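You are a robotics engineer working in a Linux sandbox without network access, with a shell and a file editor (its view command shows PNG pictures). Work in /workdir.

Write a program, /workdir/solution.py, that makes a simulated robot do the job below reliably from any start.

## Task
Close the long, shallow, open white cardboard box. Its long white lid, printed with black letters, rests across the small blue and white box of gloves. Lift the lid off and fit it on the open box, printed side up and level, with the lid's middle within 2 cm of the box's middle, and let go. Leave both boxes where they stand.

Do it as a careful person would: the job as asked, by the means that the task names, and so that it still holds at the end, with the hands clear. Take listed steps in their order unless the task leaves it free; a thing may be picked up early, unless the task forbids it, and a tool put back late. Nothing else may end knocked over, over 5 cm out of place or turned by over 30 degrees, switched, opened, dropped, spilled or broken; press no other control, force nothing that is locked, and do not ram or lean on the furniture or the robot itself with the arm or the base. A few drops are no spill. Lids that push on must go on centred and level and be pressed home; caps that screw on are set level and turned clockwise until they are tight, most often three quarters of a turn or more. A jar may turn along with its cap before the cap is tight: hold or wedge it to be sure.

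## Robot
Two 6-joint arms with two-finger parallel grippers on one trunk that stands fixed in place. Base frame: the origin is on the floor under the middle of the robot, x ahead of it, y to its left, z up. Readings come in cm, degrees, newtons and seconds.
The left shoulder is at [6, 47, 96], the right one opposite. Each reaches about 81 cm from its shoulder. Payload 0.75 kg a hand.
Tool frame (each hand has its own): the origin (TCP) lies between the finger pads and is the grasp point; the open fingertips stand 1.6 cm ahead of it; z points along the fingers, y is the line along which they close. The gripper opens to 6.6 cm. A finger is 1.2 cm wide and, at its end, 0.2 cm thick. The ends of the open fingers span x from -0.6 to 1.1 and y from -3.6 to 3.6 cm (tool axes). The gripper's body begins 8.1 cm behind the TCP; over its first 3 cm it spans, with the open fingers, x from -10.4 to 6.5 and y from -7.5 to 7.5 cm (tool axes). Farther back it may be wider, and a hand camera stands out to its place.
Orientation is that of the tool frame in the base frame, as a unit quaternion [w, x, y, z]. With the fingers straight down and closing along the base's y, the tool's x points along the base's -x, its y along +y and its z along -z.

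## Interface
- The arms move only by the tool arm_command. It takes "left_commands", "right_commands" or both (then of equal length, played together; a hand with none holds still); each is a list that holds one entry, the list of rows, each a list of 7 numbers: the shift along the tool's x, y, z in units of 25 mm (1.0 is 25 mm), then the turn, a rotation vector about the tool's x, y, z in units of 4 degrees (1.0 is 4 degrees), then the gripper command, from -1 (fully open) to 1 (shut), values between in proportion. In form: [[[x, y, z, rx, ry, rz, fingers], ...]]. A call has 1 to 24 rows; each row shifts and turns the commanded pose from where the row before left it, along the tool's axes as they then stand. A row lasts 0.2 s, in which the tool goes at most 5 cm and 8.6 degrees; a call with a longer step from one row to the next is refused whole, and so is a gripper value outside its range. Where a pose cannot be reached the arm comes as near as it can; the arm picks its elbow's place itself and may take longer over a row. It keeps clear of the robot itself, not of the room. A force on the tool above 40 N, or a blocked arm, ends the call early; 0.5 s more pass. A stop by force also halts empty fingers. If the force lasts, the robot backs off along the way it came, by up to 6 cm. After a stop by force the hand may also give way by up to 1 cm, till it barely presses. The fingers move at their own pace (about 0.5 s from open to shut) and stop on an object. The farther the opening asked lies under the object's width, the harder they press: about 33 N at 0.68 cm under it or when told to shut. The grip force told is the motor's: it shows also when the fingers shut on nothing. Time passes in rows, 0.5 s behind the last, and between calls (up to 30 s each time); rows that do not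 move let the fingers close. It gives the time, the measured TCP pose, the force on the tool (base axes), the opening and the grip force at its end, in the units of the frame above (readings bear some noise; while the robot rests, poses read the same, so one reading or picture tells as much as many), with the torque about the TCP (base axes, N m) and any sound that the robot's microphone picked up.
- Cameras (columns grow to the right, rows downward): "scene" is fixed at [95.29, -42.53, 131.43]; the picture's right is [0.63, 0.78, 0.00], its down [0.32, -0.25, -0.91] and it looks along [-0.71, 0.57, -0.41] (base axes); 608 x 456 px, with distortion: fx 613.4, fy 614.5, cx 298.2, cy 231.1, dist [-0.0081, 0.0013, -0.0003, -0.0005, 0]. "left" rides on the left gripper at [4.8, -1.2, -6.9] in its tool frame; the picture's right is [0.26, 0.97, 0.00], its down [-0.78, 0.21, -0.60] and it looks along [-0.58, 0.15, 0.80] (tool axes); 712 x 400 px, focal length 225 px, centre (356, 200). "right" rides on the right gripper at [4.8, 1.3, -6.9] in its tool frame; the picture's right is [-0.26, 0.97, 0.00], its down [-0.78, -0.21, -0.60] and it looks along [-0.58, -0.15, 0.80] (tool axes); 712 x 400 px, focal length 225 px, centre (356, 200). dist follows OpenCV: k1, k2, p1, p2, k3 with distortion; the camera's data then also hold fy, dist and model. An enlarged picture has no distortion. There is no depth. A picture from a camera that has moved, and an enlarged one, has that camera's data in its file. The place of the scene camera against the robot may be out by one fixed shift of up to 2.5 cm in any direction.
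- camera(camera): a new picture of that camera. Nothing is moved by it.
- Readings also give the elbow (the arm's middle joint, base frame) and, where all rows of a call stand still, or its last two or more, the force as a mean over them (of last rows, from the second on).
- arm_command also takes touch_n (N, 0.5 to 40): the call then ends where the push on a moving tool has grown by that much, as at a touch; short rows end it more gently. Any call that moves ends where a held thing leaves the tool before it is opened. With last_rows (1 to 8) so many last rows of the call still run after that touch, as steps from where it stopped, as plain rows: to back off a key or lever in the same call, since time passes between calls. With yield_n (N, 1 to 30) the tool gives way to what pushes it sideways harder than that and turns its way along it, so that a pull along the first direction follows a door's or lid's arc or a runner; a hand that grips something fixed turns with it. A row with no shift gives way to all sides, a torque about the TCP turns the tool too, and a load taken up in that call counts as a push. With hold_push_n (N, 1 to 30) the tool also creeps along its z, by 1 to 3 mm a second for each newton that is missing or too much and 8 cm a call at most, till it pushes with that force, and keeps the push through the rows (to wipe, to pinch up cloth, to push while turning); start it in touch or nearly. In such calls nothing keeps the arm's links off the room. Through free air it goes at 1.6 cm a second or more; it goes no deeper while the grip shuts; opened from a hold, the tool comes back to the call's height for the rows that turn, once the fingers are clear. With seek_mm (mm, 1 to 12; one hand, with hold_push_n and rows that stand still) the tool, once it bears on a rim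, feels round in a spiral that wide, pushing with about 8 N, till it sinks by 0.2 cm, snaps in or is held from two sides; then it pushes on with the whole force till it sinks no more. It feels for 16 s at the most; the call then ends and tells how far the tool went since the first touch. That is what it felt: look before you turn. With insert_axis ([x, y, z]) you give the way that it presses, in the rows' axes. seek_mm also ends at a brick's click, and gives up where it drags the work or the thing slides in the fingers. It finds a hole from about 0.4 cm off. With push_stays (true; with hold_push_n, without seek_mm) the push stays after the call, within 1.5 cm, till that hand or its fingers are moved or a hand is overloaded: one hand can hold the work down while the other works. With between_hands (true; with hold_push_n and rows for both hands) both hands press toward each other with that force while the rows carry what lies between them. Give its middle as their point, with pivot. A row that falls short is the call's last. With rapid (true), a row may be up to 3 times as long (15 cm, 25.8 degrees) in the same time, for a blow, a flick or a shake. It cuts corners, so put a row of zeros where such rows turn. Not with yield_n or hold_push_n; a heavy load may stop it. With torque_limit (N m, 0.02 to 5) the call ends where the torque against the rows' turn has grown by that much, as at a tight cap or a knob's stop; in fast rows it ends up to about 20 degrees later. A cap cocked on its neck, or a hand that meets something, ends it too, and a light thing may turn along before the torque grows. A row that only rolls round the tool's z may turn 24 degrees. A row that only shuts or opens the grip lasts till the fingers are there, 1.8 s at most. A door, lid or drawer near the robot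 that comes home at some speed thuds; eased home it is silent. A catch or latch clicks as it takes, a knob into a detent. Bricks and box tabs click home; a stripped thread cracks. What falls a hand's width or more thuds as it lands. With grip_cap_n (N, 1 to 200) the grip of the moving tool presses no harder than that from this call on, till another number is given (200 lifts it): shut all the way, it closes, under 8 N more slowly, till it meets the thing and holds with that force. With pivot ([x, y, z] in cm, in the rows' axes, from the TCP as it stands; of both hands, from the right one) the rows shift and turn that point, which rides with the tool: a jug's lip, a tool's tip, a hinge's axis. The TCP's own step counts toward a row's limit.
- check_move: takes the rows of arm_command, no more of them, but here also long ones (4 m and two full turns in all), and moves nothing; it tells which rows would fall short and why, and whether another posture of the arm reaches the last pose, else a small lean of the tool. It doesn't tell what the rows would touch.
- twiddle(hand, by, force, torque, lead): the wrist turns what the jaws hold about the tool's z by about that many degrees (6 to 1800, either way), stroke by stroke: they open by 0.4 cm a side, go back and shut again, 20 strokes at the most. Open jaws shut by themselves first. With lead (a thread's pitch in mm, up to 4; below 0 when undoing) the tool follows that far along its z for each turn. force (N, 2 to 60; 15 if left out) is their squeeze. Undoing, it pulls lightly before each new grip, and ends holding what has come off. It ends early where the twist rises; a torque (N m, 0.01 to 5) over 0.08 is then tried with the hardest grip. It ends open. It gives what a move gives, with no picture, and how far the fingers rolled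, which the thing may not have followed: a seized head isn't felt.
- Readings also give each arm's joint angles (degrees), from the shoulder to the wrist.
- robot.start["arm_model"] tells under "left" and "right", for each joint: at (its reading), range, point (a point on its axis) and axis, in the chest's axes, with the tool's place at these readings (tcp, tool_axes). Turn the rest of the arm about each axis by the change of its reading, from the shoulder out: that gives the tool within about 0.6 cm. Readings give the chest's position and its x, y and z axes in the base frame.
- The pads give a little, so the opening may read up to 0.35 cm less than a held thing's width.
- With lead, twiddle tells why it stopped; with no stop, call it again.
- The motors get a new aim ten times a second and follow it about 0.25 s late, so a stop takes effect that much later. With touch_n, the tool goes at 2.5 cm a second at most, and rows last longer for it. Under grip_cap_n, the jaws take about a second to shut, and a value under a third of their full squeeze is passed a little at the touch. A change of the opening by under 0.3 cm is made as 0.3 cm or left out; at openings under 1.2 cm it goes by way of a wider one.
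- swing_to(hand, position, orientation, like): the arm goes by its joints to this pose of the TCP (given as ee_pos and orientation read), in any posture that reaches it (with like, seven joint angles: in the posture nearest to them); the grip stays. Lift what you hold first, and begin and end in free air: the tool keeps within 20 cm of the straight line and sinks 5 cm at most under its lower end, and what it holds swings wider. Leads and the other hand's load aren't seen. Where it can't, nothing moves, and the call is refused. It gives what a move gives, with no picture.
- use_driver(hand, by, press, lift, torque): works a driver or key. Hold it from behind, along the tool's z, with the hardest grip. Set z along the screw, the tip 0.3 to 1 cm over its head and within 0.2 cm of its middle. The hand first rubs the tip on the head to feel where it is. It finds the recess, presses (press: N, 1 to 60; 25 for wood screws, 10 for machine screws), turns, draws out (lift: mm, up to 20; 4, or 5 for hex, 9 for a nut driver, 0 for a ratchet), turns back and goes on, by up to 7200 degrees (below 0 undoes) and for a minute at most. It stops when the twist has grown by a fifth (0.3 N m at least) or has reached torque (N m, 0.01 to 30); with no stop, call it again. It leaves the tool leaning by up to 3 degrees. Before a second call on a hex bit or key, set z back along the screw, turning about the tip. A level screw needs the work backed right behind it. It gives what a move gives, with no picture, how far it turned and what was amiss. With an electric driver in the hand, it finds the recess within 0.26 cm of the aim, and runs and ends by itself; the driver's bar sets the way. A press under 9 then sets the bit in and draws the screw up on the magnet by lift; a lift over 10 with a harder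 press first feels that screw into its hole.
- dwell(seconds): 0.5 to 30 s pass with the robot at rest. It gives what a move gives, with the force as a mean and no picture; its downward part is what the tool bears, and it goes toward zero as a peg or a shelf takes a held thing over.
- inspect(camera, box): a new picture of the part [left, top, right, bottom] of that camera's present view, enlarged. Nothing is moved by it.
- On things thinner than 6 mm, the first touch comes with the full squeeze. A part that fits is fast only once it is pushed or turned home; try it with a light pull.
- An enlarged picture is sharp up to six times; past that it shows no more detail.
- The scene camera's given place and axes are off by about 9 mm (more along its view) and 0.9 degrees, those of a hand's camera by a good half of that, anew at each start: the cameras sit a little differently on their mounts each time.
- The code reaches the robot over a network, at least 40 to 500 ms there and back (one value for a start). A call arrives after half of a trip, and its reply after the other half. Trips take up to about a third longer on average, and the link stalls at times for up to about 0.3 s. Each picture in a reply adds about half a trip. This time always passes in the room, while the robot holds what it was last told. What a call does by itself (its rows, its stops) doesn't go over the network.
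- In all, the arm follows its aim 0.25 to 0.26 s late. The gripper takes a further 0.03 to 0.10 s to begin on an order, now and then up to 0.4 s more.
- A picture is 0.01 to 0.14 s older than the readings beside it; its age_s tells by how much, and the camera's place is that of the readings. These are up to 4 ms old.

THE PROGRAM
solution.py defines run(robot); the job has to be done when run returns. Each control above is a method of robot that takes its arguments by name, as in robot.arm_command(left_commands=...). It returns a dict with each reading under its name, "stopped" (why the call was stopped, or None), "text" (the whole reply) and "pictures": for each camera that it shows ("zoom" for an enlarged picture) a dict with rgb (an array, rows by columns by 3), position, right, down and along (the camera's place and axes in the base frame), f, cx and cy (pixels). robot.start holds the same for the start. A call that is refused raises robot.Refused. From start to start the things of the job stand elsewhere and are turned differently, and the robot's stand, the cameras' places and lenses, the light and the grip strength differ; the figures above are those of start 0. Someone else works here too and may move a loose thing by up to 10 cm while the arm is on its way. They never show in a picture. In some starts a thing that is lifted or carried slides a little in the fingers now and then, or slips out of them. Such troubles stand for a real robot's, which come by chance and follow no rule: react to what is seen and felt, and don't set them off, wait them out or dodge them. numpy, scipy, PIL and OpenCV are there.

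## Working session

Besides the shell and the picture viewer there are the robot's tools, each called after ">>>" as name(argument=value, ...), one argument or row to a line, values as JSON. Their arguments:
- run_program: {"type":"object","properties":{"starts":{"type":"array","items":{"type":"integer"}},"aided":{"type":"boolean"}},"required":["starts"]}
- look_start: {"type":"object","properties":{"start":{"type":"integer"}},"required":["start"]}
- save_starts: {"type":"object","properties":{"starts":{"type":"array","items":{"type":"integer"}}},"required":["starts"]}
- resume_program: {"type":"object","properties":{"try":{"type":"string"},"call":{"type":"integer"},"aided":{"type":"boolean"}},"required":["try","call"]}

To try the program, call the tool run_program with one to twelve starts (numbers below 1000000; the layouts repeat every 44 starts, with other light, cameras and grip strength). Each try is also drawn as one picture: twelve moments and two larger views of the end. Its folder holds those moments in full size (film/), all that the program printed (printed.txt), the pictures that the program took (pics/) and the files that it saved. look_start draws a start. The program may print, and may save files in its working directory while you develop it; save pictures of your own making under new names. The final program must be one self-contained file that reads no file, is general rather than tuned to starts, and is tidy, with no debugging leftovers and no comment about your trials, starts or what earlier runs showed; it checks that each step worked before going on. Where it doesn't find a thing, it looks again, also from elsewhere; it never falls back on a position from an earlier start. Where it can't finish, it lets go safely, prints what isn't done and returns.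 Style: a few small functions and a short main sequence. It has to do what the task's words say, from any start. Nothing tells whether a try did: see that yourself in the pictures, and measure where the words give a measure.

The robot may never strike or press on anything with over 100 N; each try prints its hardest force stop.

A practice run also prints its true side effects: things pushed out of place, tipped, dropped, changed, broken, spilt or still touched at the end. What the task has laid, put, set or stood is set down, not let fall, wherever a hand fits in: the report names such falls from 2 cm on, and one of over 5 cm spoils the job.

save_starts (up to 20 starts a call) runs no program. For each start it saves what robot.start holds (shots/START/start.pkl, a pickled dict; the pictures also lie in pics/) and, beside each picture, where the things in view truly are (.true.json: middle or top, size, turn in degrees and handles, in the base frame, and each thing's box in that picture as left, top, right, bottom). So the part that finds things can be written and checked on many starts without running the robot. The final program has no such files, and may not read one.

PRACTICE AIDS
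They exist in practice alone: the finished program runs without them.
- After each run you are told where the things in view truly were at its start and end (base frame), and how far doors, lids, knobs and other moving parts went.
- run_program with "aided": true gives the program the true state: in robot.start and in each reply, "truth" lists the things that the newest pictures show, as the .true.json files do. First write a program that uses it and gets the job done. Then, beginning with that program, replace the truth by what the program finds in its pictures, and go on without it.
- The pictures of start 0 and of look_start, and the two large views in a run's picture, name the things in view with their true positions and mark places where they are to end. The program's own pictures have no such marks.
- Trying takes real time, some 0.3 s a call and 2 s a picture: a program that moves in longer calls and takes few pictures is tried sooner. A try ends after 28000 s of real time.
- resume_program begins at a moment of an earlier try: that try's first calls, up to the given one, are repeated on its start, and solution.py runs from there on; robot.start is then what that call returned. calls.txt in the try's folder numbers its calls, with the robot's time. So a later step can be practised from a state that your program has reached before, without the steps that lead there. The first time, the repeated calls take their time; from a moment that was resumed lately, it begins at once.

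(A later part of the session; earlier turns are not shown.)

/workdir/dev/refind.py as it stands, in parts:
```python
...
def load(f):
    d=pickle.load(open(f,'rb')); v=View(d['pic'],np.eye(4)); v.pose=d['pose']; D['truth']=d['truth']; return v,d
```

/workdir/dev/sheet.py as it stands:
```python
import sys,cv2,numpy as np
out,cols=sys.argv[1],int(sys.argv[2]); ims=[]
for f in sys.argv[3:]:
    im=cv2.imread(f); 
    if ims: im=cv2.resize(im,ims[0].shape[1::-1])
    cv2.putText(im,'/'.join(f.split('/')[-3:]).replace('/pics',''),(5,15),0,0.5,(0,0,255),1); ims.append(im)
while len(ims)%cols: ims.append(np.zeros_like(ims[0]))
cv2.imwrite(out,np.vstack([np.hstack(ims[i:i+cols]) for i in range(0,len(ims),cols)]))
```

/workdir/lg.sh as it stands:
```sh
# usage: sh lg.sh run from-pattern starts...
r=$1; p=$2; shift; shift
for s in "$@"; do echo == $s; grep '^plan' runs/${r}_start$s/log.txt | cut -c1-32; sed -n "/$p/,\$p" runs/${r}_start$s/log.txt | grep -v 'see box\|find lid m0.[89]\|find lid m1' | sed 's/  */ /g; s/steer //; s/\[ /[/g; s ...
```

>>> run_program(
  starts=[0,18,19,20,21,22,23,24,25],
  aided=true,
)

```text
start 0: the program ran to its end; ended at 108 s after 86 calls; force stops 0; side effects: none; picture: runs/028_start0/film.png
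truly, at the start (base frame, cm): chart paper box lid middle [54.0, -5.1, 98.2], turned 0.0 degrees; chart paper box middle [44.8, 19.5, 91.6], turned -170.0 degrees; box of nitrile gloves middle [54.0, -5.1, 93.3], turned -90.0 degrees; steel bath lid middle [56.5, 56.0, 120.7], turned -90.0 degrees
truly, at the end (base frame, cm): chart paper box lid middle [43.6, 18.7, 91.9], turned 9.0 degrees; chart paper box middle [43.5, 18.6, 91.6], turned -171.0 degrees; box of nitrile gloves middle [54.0, -5.1, 93.3], turned -90.0 degrees
truly, parts that move: centrifuge lid turns from 0 (shut) to 100 (open) degrees: -0 at the start, -0 to -0 on the way, -0 at the end; centrifuge speed knob turns from 0 (shut) to 270 (open) degrees: 0 at the start, 0 to 0 on the way, 0 at the end

start 18: the program ran to its end; ended at 159 s after 124 calls; force stops 0; side effects: none; picture: runs/028_start18/film.png
truly, at the start (base frame, cm): chart paper box lid middle [49.0, -20.8, 98.2], turned 0.0 degrees; chart paper box middle [46.0, 15.5, 91.6], turned 80.0 degrees; centrifuge power button middle [53.7, -56.4, 92.6], slid to -0.0 (shut 0.0, open 0.2); centrifuge speed knob middle [53.1, -51.0, 93.2], turned to 0.0 degrees (shut 0.0, open 270.0); box of nitrile gloves middle [49.0, -20.8, 93.3], turned -90.0 degrees; centrifuge lid middle [67.9, -48.0, 107.6], turned to -0.0 degrees (shut 0.0, open 100.0)
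truly, at the end (base frame, cm): chart paper box lid middle [47.1, 15.0, 91.9], turned 74.0 degrees; chart paper box middle [47.2, 14.9, 91.6], turned 74.0 degrees; box of nitrile gloves middle [49.0, -20.8, 93.3], turned -90.0 degrees; warming bath return hose middle [62.3, 43.0, 128.3]; steel bath lid middle [51.5, 56.0, 120.7], turned -90.0 degrees
truly, parts that move: centrifuge power button slides from 0 (shut) to 2 (open) mm: -0 at the start, -0 to -0 on the way, -0 at the end; centrifuge speed knob turns from 0 (shut) to 270 (open) degrees: 0 at the start, 0 to 0 on the way, 0 at the end; centrifuge lid turns from 0 (shut) to 100 (open) degrees: -0 at the start, -0 to -0 on the way, -0 at the end
Trouble: the lid is nowhere to be seen

start 19: the program ran to its end; ended at 147 s after 116 calls; force stops 0; side effects: none; picture: runs/028_start19/film.png
truly, at the start (base frame, cm): chart paper box lid middle [63.2, -18.0, 98.2], turned 0.0 degrees; chart paper box middle [57.3, 10.2, 91.6], turned 158.0 degrees; box of nitrile gloves middle [63.2, -18.0, 93.3], turned -90.0 degrees
truly, at the end (base frame, cm): chart paper box lid middle [56.9, 11.0, 91.9], turned -20.0 degrees; chart paper box middle [56.8, 11.1, 91.6], turned 160.0 degrees; box of nitrile gloves middle [63.2, -18.0, 93.3], turned -90.0 degrees; steel bath lid middle [51.5, 51.0, 120.7], turned -90.0 degrees; warming bath cord middle [84.2, 16.7, 114.8]
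truly, parts that move: centrifuge lid turns from 0 (shut) to 100 (open) degrees: -0 at the start, -0 to -0 on the way, -0 at the end; centrifuge speed knob turns from 0 (shut) to 270 (open) degrees: 0 at the start, 0 to 0 on the way, 0 at the end

start 20: the program ran to its end; ended at 226 s after 145 calls; force stops 0; side effects: none; picture: runs/028_start20/film.png
truly, at the start (base frame, cm): chart paper box lid middle [49.0, -1.2, 98.2], turned 0.0 degrees; chart paper box middle [56.5, 22.1, 91.6], turned -8.0 degrees; centrifuge power button middle [53.7, -56.4, 92.6], slid to -0.0 (shut 0.0, open 0.2); centrifuge speed knob middle [53.0, -51.0, 93.2], turned to 0.0 degrees (shut 0.0, open 270.0); box of nitrile gloves middle [49.0, -1.2, 93.3], turned -90.0 degrees; centrifuge lid middle [67.9, -48.0, 107.6], turned to -0.0 degrees (shut 0.0, open 100.0); centrifuge middle [68.2, -48.0, 98.0], turned -90.0 degrees
truly, at the end (base frame, cm): chart paper box lid middle [56.6, 22.6, 91.9], turned -5.0 degrees; chart paper box middle [56.5, 22.7, 91.6], turned -5.0 degrees; box of nitrile gloves middle [49.0, -1.2, 93.3], turned -90.0 degrees
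truly, parts that move: centrifuge power button slides from 0 (shut) to 2 (open) mm: -0 at the start, -0 to -0 on the way, -0 at the end; centrifuge speed knob turns from 0 (shut) to 270 (open) degrees: 0 at the start, 0 to 0 on the way, 0 at the end; centrifuge lid turns from 0 (shut) to 100 (open) degrees: -0 at the start, -0 to -0 on the way, -0 at the end
Trouble: the lid is not where it should be

start 21: the program ran to its end; ended at 139 s after 98 calls; force stops 0; side effects: none; picture: runs/028_start21/film.png
truly, at the start (base frame, cm): chart paper box lid middle [49.0, -10.3, 98.2], turned 0.0 degrees; chart paper box middle [60.9, 16.4, 91.6], turned 11.0 degrees; centrifuge power button middle [53.7, -61.4, 92.6], slid to -0.0 (shut 0.0, open 0.2); centrifuge speed knob middle [53.0, -56.0, 93.2], turned to 0.0 degrees (shut 0.0, open 270.0); centrifuge lid middle [67.9, -53.0, 107.6], turned to -0.0 degrees (shut 0.0, open 100.0); centrifuge middle [68.2, -53.0, 98.0], turned -90.0 degrees
truly, at the end (base frame, cm): chart paper box lid middle [61.5, 14.7, 91.9], turned 4.0 degrees; chart paper box middle [61.4, 14.6, 91.6], turned 4.0 degrees; box of nitrile gloves middle [49.0, -10.3, 93.3], turned -90.0 degrees; warming bath return hose middle [62.3, 38.0, 128.3]; steel bath lid middle [51.5, 51.0, 120.7], turned -90.0 degrees; warming bath cord middle [84.2, 16.7, 114.8]
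truly, parts that move: centrifuge power button slides from 0 (shut) to 2 (open) mm: -0 at the start, -0 to -0 on the way, -0 at the end; centrifuge speed knob turns from 0 (shut) to 270 (open) degrees: 0 at the start, 0 to 0 on the way, 0 at the end; centrifuge lid turns from 0 (shut) to 100 (open) degrees: -0 at the start, -0 to -0 on the way, -0 at the end

start 22: the program ran to its end; ended at 166 s after 118 calls; force stops 0; side effects: none; picture: runs/028_start22/film.png
truly, at the start (base frame, cm): chart paper box lid middle [56.9, -13.0, 98.2], turned 0.0 degrees; chart paper box middle [47.2, 14.0, 91.6], turned -26.0 degrees; centrifuge lid middle [67.9, -48.0, 107.6], turned to -0.0 degrees (shut 0.0, open 100.0); box of nitrile gloves middle [56.9, -13.0, 93.3], turned -90.0 degrees; centrifuge middle [68.2, -48.0, 98.0], turned -90.0 degrees
truly, at the end (base frame, cm): chart paper box lid middle [45.8, 14.3, 91.9], turned -22.0 degrees; chart paper box middle [45.8, 14.4, 91.6], turned -22.0 degrees; box of nitrile gloves middle [56.9, -13.0, 93.3], turned -90.0 degrees
truly, parts that move: centrifuge lid turns from 0 (shut) to 100 (open) degrees: -0 at the start, -0 to -0 on the way, -0 at the end

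start 23: the program ran to its end; ended at 107 s after 83 calls; force stops 0; side effects: none; picture: runs/028_start23/film.png
truly, at the start (base frame, cm): chart paper box lid middle [49.0, -8.4, 98.2], turned 0.0 degrees; chart paper box middle [53.6, 18.7, 91.6], turned -5.0 degrees; centrifuge power button middle [53.7, -56.4, 92.6], slid to -0.0 (shut 0.0, open 0.2); centrifuge speed knob middle [53.0, -51.0, 93.2], turned to 0.0 degrees (shut 0.0, open 270.0); box of nitrile gloves middle [49.0, -8.4, 93.3], turned -90.0 degrees; centrifuge lid middle [67.9, -48.0, 107.6], turned to -0.0 degrees (shut 0.0, open 100.0); centrifuge middle [68.2, -48.0, 98.0], turned -90.0 degrees
truly, at the end (base frame, cm): chart paper box lid middle [53.0, 19.2, 91.9], turned -2.0 degrees; chart paper box middle [52.9, 19.2, 91.6], turned -2.0 degrees; box of nitrile gloves middle [49.0, -8.4, 93.3], turned -90.0 degrees
truly, parts that move: centrifuge power button slides from 0 (shut) to 2 (open) mm: -0 at the start, -0 to -0 on the way, -0 at the end; centrifuge speed knob turns from 0 (shut) to 270 (open) degrees: 0 at the start, 0 to 0 on the way, 0 at the end; centrifuge lid turns from 0 (shut) to 100 (open) degrees: -0 at the start, -0 to -0 on the way, -0 at the end

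start 24: the program ran to its end; ended at 115 s after 80 calls; force stops 0; side effects: none; picture: runs/028_start24/film.png
truly, at the start (base frame, cm): chart paper box lid middle [54.0, -4.8, 98.2], turned 0.0 degrees; chart paper box middle [49.9, 24.4, 91.6], turned 13.0 degrees; box of nitrile gloves middle [54.0, -4.8, 93.3], turned -90.0 degrees; steel bath lid middle [56.5, 56.0, 120.7], turned -90.0 degrees; warming bath return hose middle [67.3, 43.0, 128.3]
truly, at the end (base frame, cm): chart paper box lid middle [49.8, 24.1, 91.9], turned 14.0 degrees; chart paper box middle [49.7, 24.1, 91.6], turned 14.0 degrees; box of nitrile gloves middle [54.0, -4.8, 93.3], turned -90.0 degrees
truly, parts that move: centrifuge speed knob turns from 0 (shut) to 270 (open) degrees: 0 at the start, 0 to 0 on the way, 0 at the end; centrifuge lid turns from 0 (shut) to 100 (open) degrees: -0 at the start, -0 to -0 on the way, -0 at the end

start 25: the program ran to its end; ended at 287 s after 167 calls; force stops 5, the hardest at 47 N; side effects: none; picture: runs/028_start25/film.png
truly, at the start (base frame, cm): chart paper box lid middle [44.0, 0.4, 98.2], turned 0.0 degrees; chart paper box middle [35.8, 31.3, 91.6], turned 164.0 degrees; centrifuge speed knob middle [48.1, -46.0, 93.2], turned to 0.0 degrees (shut 0.0, open 270.0); centrifuge power button middle [48.7, -51.4, 92.6], slid to -0.0 (shut 0.0, open 0.2); centrifuge lid middle [62.9, -43.0, 107.6], turned to -0.0 degrees (shut 0.0, open 100.0); centrifuge middle [63.2, -43.0, 98.0], turned -90.0 degrees; box of nitrile gloves middle [44.0, 0.4, 93.3], turned -90.0 degrees
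truly, at the end (base frame, cm): chart paper box lid middle [38.5, 33.0, 93.4], turned -5.0 degrees; chart paper box middle [38.2, 33.1, 91.6], turned 175.0 degrees; box of nitrile gloves middle [44.0, 0.4, 93.3], turned -90.0 degrees
truly, parts that move: centrifuge speed knob turns from 0 (shut) to 270 (open) degrees: 0 at the start, 0 to 0 on the way, 0 at the end; centrifuge power button slides from 0 (shut) to 2 (open) mm: -0 at the start, -0 to -0 on the way, -0 at the end; centrifuge lid turns from 0 (shut) to 100 (open) degrees: -0 at the start, -0 to -0 on the way, -0 at the end
Trouble: stopped in row 6 (left hand): the force on the tool passed its limit at 40 N (the readings are from after the stop); the commanded pose is now the measured one
Trouble: stopped in row 3 (left hand): the force on the tool passed its limit at 40 N (the readings are from after the stop); the commanded pose is now the measured one
Trouble: stopped in row 3 (left hand): the force on the tool passed its limit at 47 N (the readings are from after the stop); the commanded pose is now the measured one
Trouble: stopped in row 3 (left hand): the force on the tool passed its limit at 47 N (the readings are from after the stop); the commanded pose is now the measured one
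Trouble: stopped in row 4 (left hand): the force on the tool passed its limit at 40 N (the readings are from after the stop); the commanded pose is now the measured one
Not done: the lid is not seated on the box.
```

```bash
cd /workdir; grep -v fingers runs/028_start18/log.txt | head -16 | cut -c1-110; echo; grep -B12 "^trouble" runs/028_start20/log.txt | sed 's/  */ /g' | cut -c1-170; sh lg.sh 028 "^end" 21 0| cut -c1-130;  sh lg.sh 028 "^opened" 25| cut -c1-130 | head -16
```

```text
L[49.0 -20.8 98.2] y0 t0 z[96.6 99.9] B[46.0 15.5] y80.0
1 find box m0.87 sat0.00 [45.31 14.78 92.01] ypr 79.0 1.5 1.5 
2 find box m0.89 sat0.00 [45.32 14.8  91.82] ypr 79.1 1.5 1.3 
3 find lid m0.47 sat0.00 [ 53.75  -3.62 100.17] ypr 81.9 3.0 -11.1 
4 find lid m0.48 sat0.00 [54.78 -3.07 99.23] ypr 81.8 1.8 -9.9 
5 find lid m0.46 sat0.00 [54.18 -2.14 95.97] ypr 76.3 2.8 2.6 
6 find lid m0.31 sat0.00 [ 55.9   -4.   101.76] ypr -6.1 3.7 11.3 
7 find lid m0.79 sat0.00 [ 48.85 -21.95  99.69] ypr -2.5 0.5 1.3 
8 find lid m0.81 sat0.00 [ 48.87 -21.95  99.59] ypr -2.6 0.5 1.1 
9 find lid m0.89 sat0.00 [ 48.86 -22.02  99.57] ypr -2.7 0.4 -1.5 
10 find lid m0.81 sat0.00 [ 48.86 -21.94  99.6 ] ypr -2.6 0.5 1.1 
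11 find lid m0.41 sat0.00 [ 53.53   9.79 100.74] ypr -7.7 2.0 -1.1 
12 find lid m0.53 sat0.00 [25.9   7.57 99.97] ypr 90.1 -9.5 2.0 
13 find lid m0.47 sat0.00 [25.63  7.85 98.55] ypr 89.8 -11.3 -1.5 
trouble text=the lid is nowhere to be seen
14 find box m0.87 sat0.00 [45.31 14.89 91.82] ypr 79.1 1.2 1.4 

pinched 48.6 [32.38 -6.46 98.61] s2 w 3.15 32.8 L[49.0 -1.2 98.3] y0 t0 z[96.5 100.1] B[56.5 22.1] y-8.0
12 find box m0.70 sat0.04 [56.84 21.95 92.97] ypr -8.0 -1.3 0.1 
13 find box m0.72 sat0.03 [56.81 21.89 93.07] ypr -8.0 -1.0 -0.3 
14 find box m0.71 sat0.03 [56.81 22. 93.11] ypr -7.9 -1.4 0.2 
15 find box m0.69 sat0.17 [56.76 21.93 93.06] ypr -7.8 -1.0 -0.2 
lifted 60.8 [ 32.42 -6.24 101.41] s-1 w 3.15 33.1 L[49.1 -1.1 102.0] y0 t2 z[99.6 104.4] B[56.5 22.1] y-8.0
16 find lid m0.54 sat0.33 [ 53.59 19.83 101.1 ] ypr -6.5 2.4 3.7 off [-1.57 0.58 -0.51]
16 find lid m0.61 sat0.33 [ 52.29 18.58 102.15] ypr -6.7 2.2 5.6 off [-2.67 -0.74 0.49]
16 find lid m0.66 sat0.33 [53.42 21.72 98.73] ypr -6.8 2.1 12.0 off [-2.05 2.8 -2.89]
16 find lid m0.46 sat0.33 [ 55.95 18.07 102.9 ] ypr -6.5 2.3 -1.8 off [ 1.05 -1.06 1.16]
set back 75.5 [32.28 -6.4 98.63] s1 w 3.15 32.2 L[48.9 -1.1 98.3] y0 t1 z[96.5 100.1] B[56.5 22.1] y-8.0
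left 81.1 [ 27.21 -6.15 115.93] s2 w 6.61 0.0 L[48.9 -1.1 98.2] y0 t0 z[96.6 99.9] B[56.5 22.1] y-8.0
trouble text=the lid is not where it should be
== 21
plan left ((-3, -30, -1), 0) [ 4
end [0.21 0.28 1.89] ypr 1.6 5.4 -0.2 L[60.9 16.7 93.4] y13 t5 z[90.2 96.6] B[60.2 16.6] y12.0
26 near m0.74 v0.00 off [-0.01 -0.5 0.45] ypr -0.5 1.1 -0.6
before 93.0 [44.97 11.08 95.2] s43 w 6.59 0.1 L[61.2 16.8 93.4] y13 t5 z[90.2 96.6] B[60.6 16.7] y13.0
touch 94.4 [45.01 11.29 94.58] s43 w 6.59 0.0 L[61.3 16.8 93.3] y13 t5 z[90.1 96.5] B[60.7 16.7] y13.0
closed 100.4 [44.96 11.16 94.66] s43 w 6.14 6.9 L[61.2 16.8 93.3] y13 t5 z[90.1 96.5] B[60.7 16.7] y13.0
rock 102.2 [44.86 10.99 94.67] s39 w 5.81 4.4 L[61.7 15.9 93.3] y10 t5 z[90.2 96.5] B[61.2 15.9] y10.0
rock 104.0 [44.74 11. 94.53] s35 w 5.74 8.3 L[61.8 15.4 93.3] y8 t5 z[90.2 96.5] B[61.4 15.4] y8.0
open 105.4 [44.58 11.09 94.18] s35 w 6.59 0.1 L[61.7 15.4 93.3] y8 t5 z[90.2 96.5] B[61.4 15.4] y8.0
away 107.2 [41.25 12.05 96.39] s36 w 6.59 0.1 L[61.1 15.5 93.4] y7 t5 z[90.2 96.6] B[60.7 15.4] y7.0
end [0.14 -0.99 1.91] ypr -3.8 5.3 -0.3 L[61.1 15.5 93.4] y7 t5 z[90.2 96.6] B[60.7 15.4] y7.0
29 near m0.72 v0.00 off [-0.05 -0.44 0.5] ypr -1.0 -2.7 -0.8
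before 116.2 [44.54 11.42 95.15] s43 w 6.59 0.1 L[61.1 15.5 93.4] y7 t5 z[90.2 96.6] B[60.7 15.4] y7.0
touch 117.6 [44.65 11.37 94.55] s43 w 6.59 0.2 L[61.2 15.4 93.4] y7 t5 z[90.2 96.5] B[60.8 15.4] y7.0
closed 123.6 [44.62 11.32 94.6] s43 w 6.33 6.1 L[61.1 15.3 93.3] y7 t5 z[90.2 96.5] B[60.9 15.3] y7.0
rock 125.7 [44.5 11.22 94.55] s38 w 6.07 7.5 L[61.3 14.7 93.4] y5 t5 z[90.2 96.5] B[61.1 14.7] y5.0
rock 128.0 [44.16 11.61 92.99] s36 w 4.88 0.0 L[61.5 14.6 92.0] y4 t0 z[90.2 93.8] B[61.4 14.6] y4.0
open 129.8 [44.36 11.53 93.66] s36 w 6.55 0.0 L[61.5 14.7 91.9] y4 t0 z[90.2 93.6] B[61.4 14.6] y4.0
away 131.6 [41.22 12.63 96.15] s36 w 6.59 0.1 L[61.5 14.7 91.9] y4 t0 z[90.2 93.5] B[61.4 14.6] y4.0
end [0.23 -1.9 0.45] ypr -6.9 0.3 -0.3 L[61.5 14.7 91.9] y4 t0 z[90.2 93.5] B[61.4 14.6] y4.0
== 0
plan left ((0, -15, -1), 0) [53.
end [-0.34 0.44 1.79] ypr 0.8 5.0 -0.1 L[44.2 19.8 93.4] y11 t5 z[90.2 96.6] B[43.8 19.7] y-169.0
26 near m0.75 v0.00 off [0.34 -0.66 0.77] ypr -1.3 1.1 -2.5
before 86.9 [27.44 18.05 94.56] s46 w 6.58 0.1 L[44.2 19.8 93.4] y11 t5 z[90.2 96.6] B[43.8 19.7] y-169.0
touch 88.2 [27.51 17.94 94.08] s45 w 6.59 1.1 L[44.3 19.8 93.3] y11 t5 z[90.2 96.5] B[43.8 19.6] y-169.0
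closed 94.2 [27.51 17.86 94.14] s45 w 6.3 6.0 L[44.2 19.5 93.8] y11 t3 z[91.1 96.4] B[43.8 19.4] y-169.0
rock 95.9 [27.33 17.82 93.79] s41 w 6.34 6.5 L[44.0 19.4 94.5] y10 t1 z[92.7 96.4] B[43.8 19.3] y-169.0
rock 97.7 [27.16 17.89 93.49] s38 w 6.37 7.5 L[43.8 19.1 95.3] y10 t4 z[92.3 98.3] B[43.6 19.1] y-170.0
open 98.8 [27.14 17.86 93.47] s37 w 6.37 7.8 L[43.8 19.0 95.4] y10 t4 z[92.3 98.5] B[43.6 19.0] y-170.0
away 100.5 [23.79 18. 96.05] s38 w 6.59 0.0 L[43.6 18.7 91.9] y9 t0 z[90.2 93.5] B[43.5 18.6] y-171.0
27 find lid m0.48 sat0.00 [46.17 19.26 92.18] ypr 12.8 6.3 4.8 off [1.81 -1.23 -1.9]
end [-1.31 -0.6 0.33] ypr -1.7 0.1 -0.2 L[43.6 18.7 91.9] y9 t0 z[90.2 93.5] B[43.5 18.6] y-171.0
== 25
plan left ((0, 0, 1), -35) [44.9
plan left ((0, 60, 1), 0) [46.2 
opened 2.5 122.2 [19.66 37.41 99.3] s7 w 6.54 0.1 L[36.0 31.9 94.6] y-14 t9 z[90.1 99.1] B[35.4 32.0] y166.0
tilt 125.5 [19.73 37.42 99.] s7 w 6.54 0.4 L[36.0 31.9 94.5] y-14 t9 z[90.1 98.8] B[35.4 32.0] y166.0
tilt 127.6 [19.44 38.22 98.91] s19 w 6.54 0.3 L[35.9 31.9 94.5] y-14 t9 z[90.1 98.8] B[35.4 32.0] y166.0
tilt 130.9 [19.1 38.92 98.6] s31 w 6.54 0.1 L[35.9 31.9 93.4] y-14 t5 z[90.2 96.6] B[35.4 32.0] y166.0
tilt 132.8 [18.52 39.57 98.28] s43 w 6.54 0.0 L[35.9 31.9 93.4] y-14 t5 z[90.2 96.6] B[35.4 32.0] y166.0
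tilt 135.6 [16.55 40.21 98.21] s43 w 6.54 0.1 L[35.9 31.9 93.4] y-14 t5 z[90.2 96.6] B[35.4 32.0] y166.0
end [0.06 0.57 1.78] ypr 2.3 4.7 0.2 L[35.9 31.9 93.4] y-14 t5 z[90.2 96.6] B[35.4 32.0] y166.0
31 near m0.86 v0.00 off [-0.14 -0.23 -0.09] ypr 0.4 -0.7 -0.2
before 149.0 [19.65 37.32 95.45] s40 w 6.54 0.5 L[36.4 31.8 93.4] y-14 t5 z[90.2 96.6] B[35.9 31.9] y166.0
touch 150.7 [19.66 37.4 94.78] s39 w 6.6 2.2 L[36.4 31.8 93.3] y-14 t5 z[90.1 96.5] B[35.9 31.9] y166.0
closed 156.9 [19.81 37.5 94.8] s38 w 6.47 5.4 L[36.5 31.8 93.3] y-14 t5 z[90.1 96.5] B[36.0 31.9] y166.0
rock 159.0 [19.59 37.42 94.65] s37 w 6.58 9.5 L[36.3 31.8 94.0] y-14 t2 z[91.6 96.4] B[35.9 31.9] y166.0
end [0.5 2.15 1.79] ypr 9.5 4.6 0.2 L[36.8 33.3 93.4] y-7 t5 z[90.2 96.6] B[36.5 33.4] y173.0
```

View /workdir/runs/028_start25/film.png

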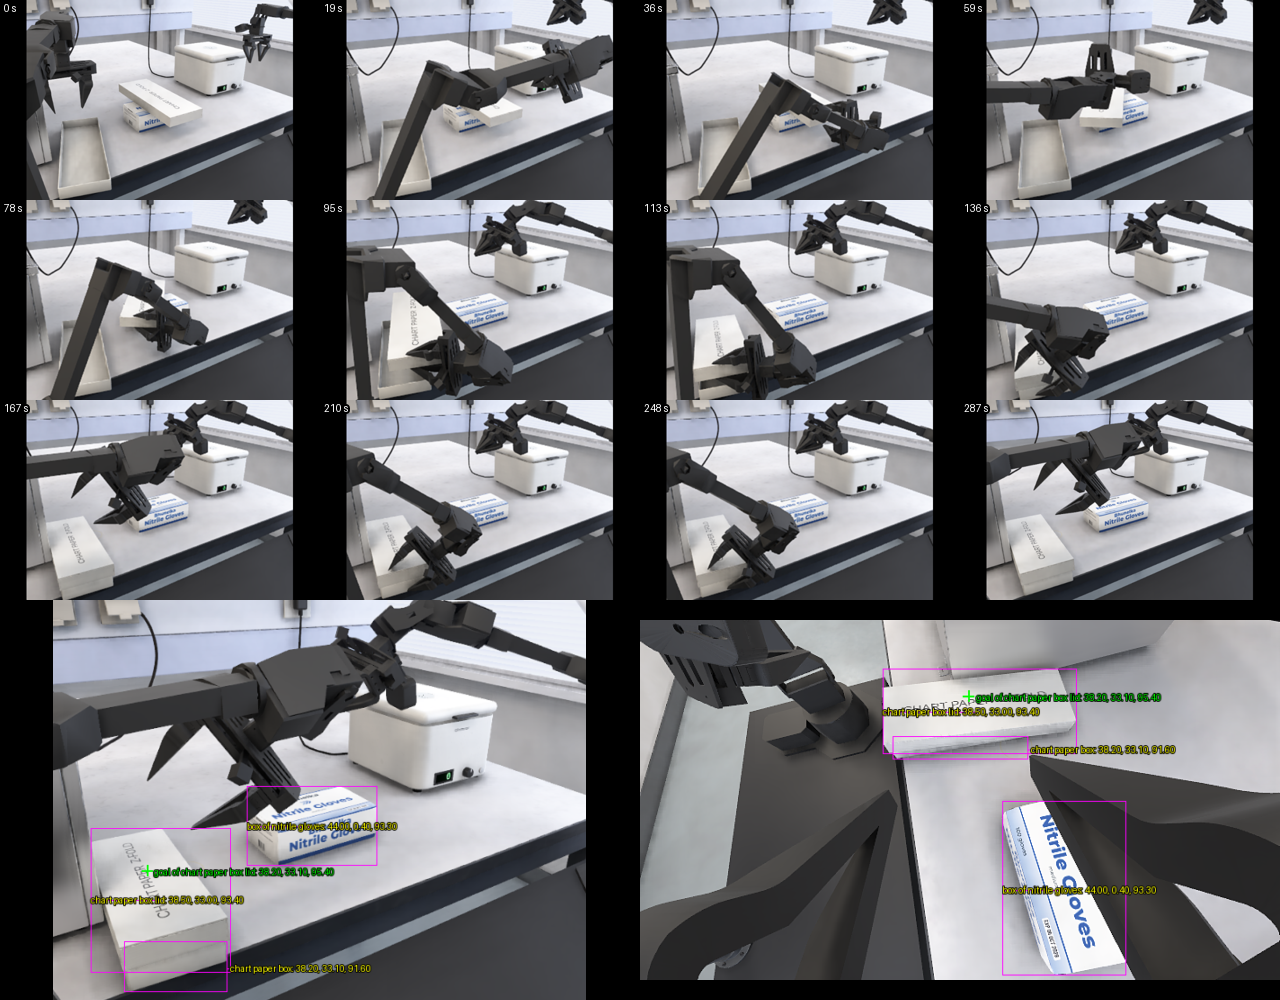

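```bash
cd /workdir; python3 - <<'EOF'
import pickle,numpy as np
for s,a,b in ((25,118,165),(0,80,101),(21,86,104)):
    print(s,' '.join(f"{r['t']:.0f}:{np.round(r['f']).astype(int).tolist()}".replace(' ','') for r in pickle.load(open(f'runs/028_start{s}/rec.pkl','rb')) if a<r['t']<b))
EOF
python3 dev/sheet.py /tmp/s.png 2 runs/028_start18/d03_lid.jpg runs/028_start18/d08_lid.jpg runs/028_start20/d16_lid.jpg runs/028_start20/d15_box.jpg
```

```text
25 118:[0,2,-10] 120:[2,-5,4] 122:[1,0,0] 124:[0,-4,6] 126:[0,-5,6] 128:[0,-13,-4] 130:[0,-13,-1] 131:[-3,-2,6] 133:[0,-11,1] 134:[3,-12,0] 136:[2,5,-7] 139:[6,11,-4] 140:[6,10,-4] 143:[0,-12,0] 145:[1,-2,8] 148:[-4,12,0] 149:[-2,12,-2] 151:[-3,-3,18] 157:[-2,1,17] 159:[0,0,29] 161:[-2,0,4] 163:[-3,-3,4] 165:[2,12,-3]
0 80:[2,12,-3] 83:[1,-12,0] 84:[1,4,1] 87:[-2,-5,6] 88:[0,-2,13] 94:[-1,1,11] 96:[0,2,18] 98:[0,0,18] 99:[-1,0,17] 100:[2,1,-10]
21 89:[-9,10,1] 90:[-8,10,0] 92:[-10,10,2] 93:[-1,-3,-7] 94:[3,-4,8] 100:[0,-2,8] 102:[4,-1,10]
```

View /tmp/s.png

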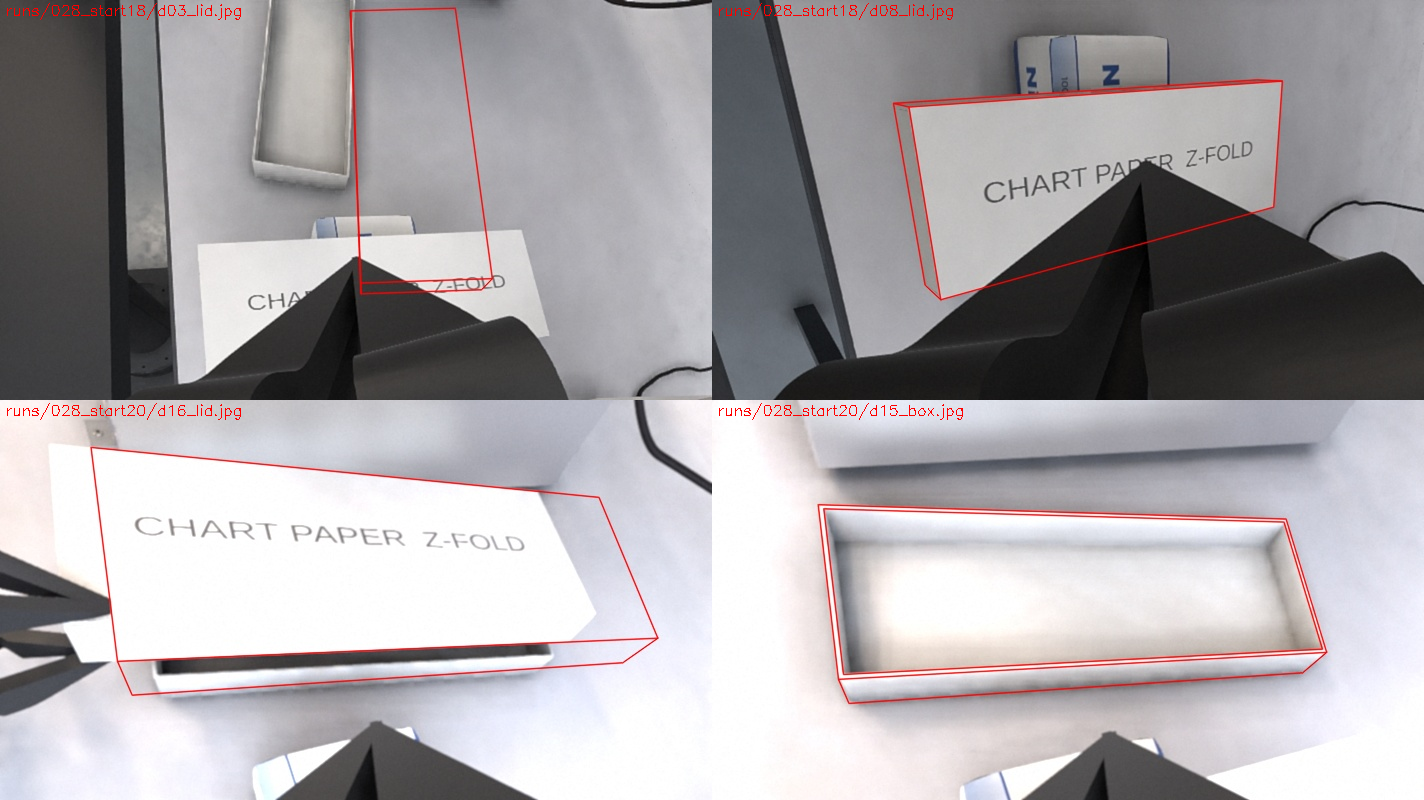

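```bash
cd /workdir; for d in runs/028_start20 runs/028_start0 runs/028_start22 runs/027_start16; do grep -o "^[0-9]* find [a-z]* m[0-9.]* sat[0-9.]*" $d/log.txt | awk '{printf "%s:%s/%s ", $1, substr($4,2), substr($5,5)}'; echo; done; python3 - <<'EOF'
import pickle,numpy as np
for n in (12,13,14,15,16,32,33,34,35,36,37,38):
    import glob
    f=glob.glob(f'/workdir/runs/028_start20/d{n}_*.pkl')[0]; p=pickle.load(open(f,'rb'))['pic']; g=p['rgb'].mean(2); print(n,g.shape,round(p['f']),g.mean().round(),np.percentile(g,[5,50,95]).round())
EOF
```

```text
1:0.70/.00 2:0.69/.14 3:0.88/.05 4:0.94/.00 6:0.88/.00 7:0.90/.00 12:0.70/.04 13:0.72/.03 14:0.71/.03 15:0.69/.17 16:0.54/.33 16:0.61/.33 16:0.66/.33 16:0.46/.33 17:0.71/.16 18:0.71/.13 19:0.83/.10 20:0.93/.02 22:0.91/.00 23:0.90/.04 28:0.71/.12 29:0.69/.04 30:0.71/.11 31:0.71/.03 32:0.85/.24 32:0.85/.24 33:0.81/.38 33:0.81/.38 33:0.81/.38 34:0.95/.00 35:0.95/.01 36:0.93/.20 37:0.90/.22 38:0.79/.30 38:0.79/.30 38:0.79/.30 38:0.79/.30 39:0.82/.25 39:0.82/.25 39:0.82/.25 40:0.85/.20 41:0.95/.03 42:0.34/.00 43:0.91/.00 44:0.85/.01 45:0.95/.12 
1:0.88/.00 2:0.83/.04 3:0.98/.05 4:0.97/.02 6:0.91/.00 7:0.88/.00 10:0.91/.02 11:0.84/.00 12:0.92/.01 13:0.83/.00 14:0.98/.03 15:0.99/.00 16:0.96/.01 17:0.97/.00 18:0.92/.27 19:0.99/.01 20:0.97/.09 21:0.88/.25 22:0.94/.24 23:0.93/.25 24:0.93/.02 25:0.92/.00 26:0.81/.00 27:0.48/.00 27:0.99/.00 
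1:0.84/.00 2:0.87/.00 3:0.91/.01 4:0.87/.01 6:0.95/.00 7:0.91/.02 12:0.92/.00 13:0.65/.00 14:0.92/.00 18:0.89/.10 19:0.83/.00 20:0.88/.00 21:0.84/.00 22:0.49/.00 22:0.62/.00 22:0.91/.00 23:0.97/.00 24:0.95/.00 25:0.94/.00 26:0.95/.00 27:0.95/.00 28:0.93/.00 29:0.95/.00 30:0.93/.00 31:0.94/.00 32:0.93/.00 33:0.93/.02 34:0.74/.00 35:0.90/.00 36:0.92/.00 37:0.94/.00 
1:0.81/.00 2:0.77/.00 3:0.87/.00 4:0.89/.00 6:0.86/.06 7:0.84/.00 14:0.94/.00 15:0.86/.03 20:0.84/.00 21:0.75/.00 22:0.78/.00 23:0.76/.00 24:0.98/.00 25:0.98/.00 26:0.95/.00 27:0.97/.00 28:0.98/.00 29:0.97/.00 30:0.96/.00 31:0.97/.00 32:0.98/.00 33:0.94/.00 34:0.89/.00 35:0.91/.02 36:0.94/.00 
12 (400, 712) 319 158.0 [ 30. 183. 248.]
13 (400, 712) 543 195.0 [118. 201. 244.]
14 (400, 712) 306 156.0 [ 31. 182. 247.]
15 (400, 712) 543 211.0 [118. 222. 255.]
16 (400, 712) 449 217.0 [ 76. 241. 255.]
32 (400, 712) 452 200.0 [ 66. 220. 255.]
33 (400, 712) 463 208.0 [ 71. 227. 255.]
34 (400, 712) 489 174.0 [ 53. 176. 233.]
35 (400, 712) 519 182.0 [ 58. 184. 247.]
36 (400, 712) 530 194.0 [ 65. 194. 255.]
37 (400, 712) 530 195.0 [ 67. 195. 255.]
38 (400, 712) 530 202.0 [ 74. 208. 255.]
```

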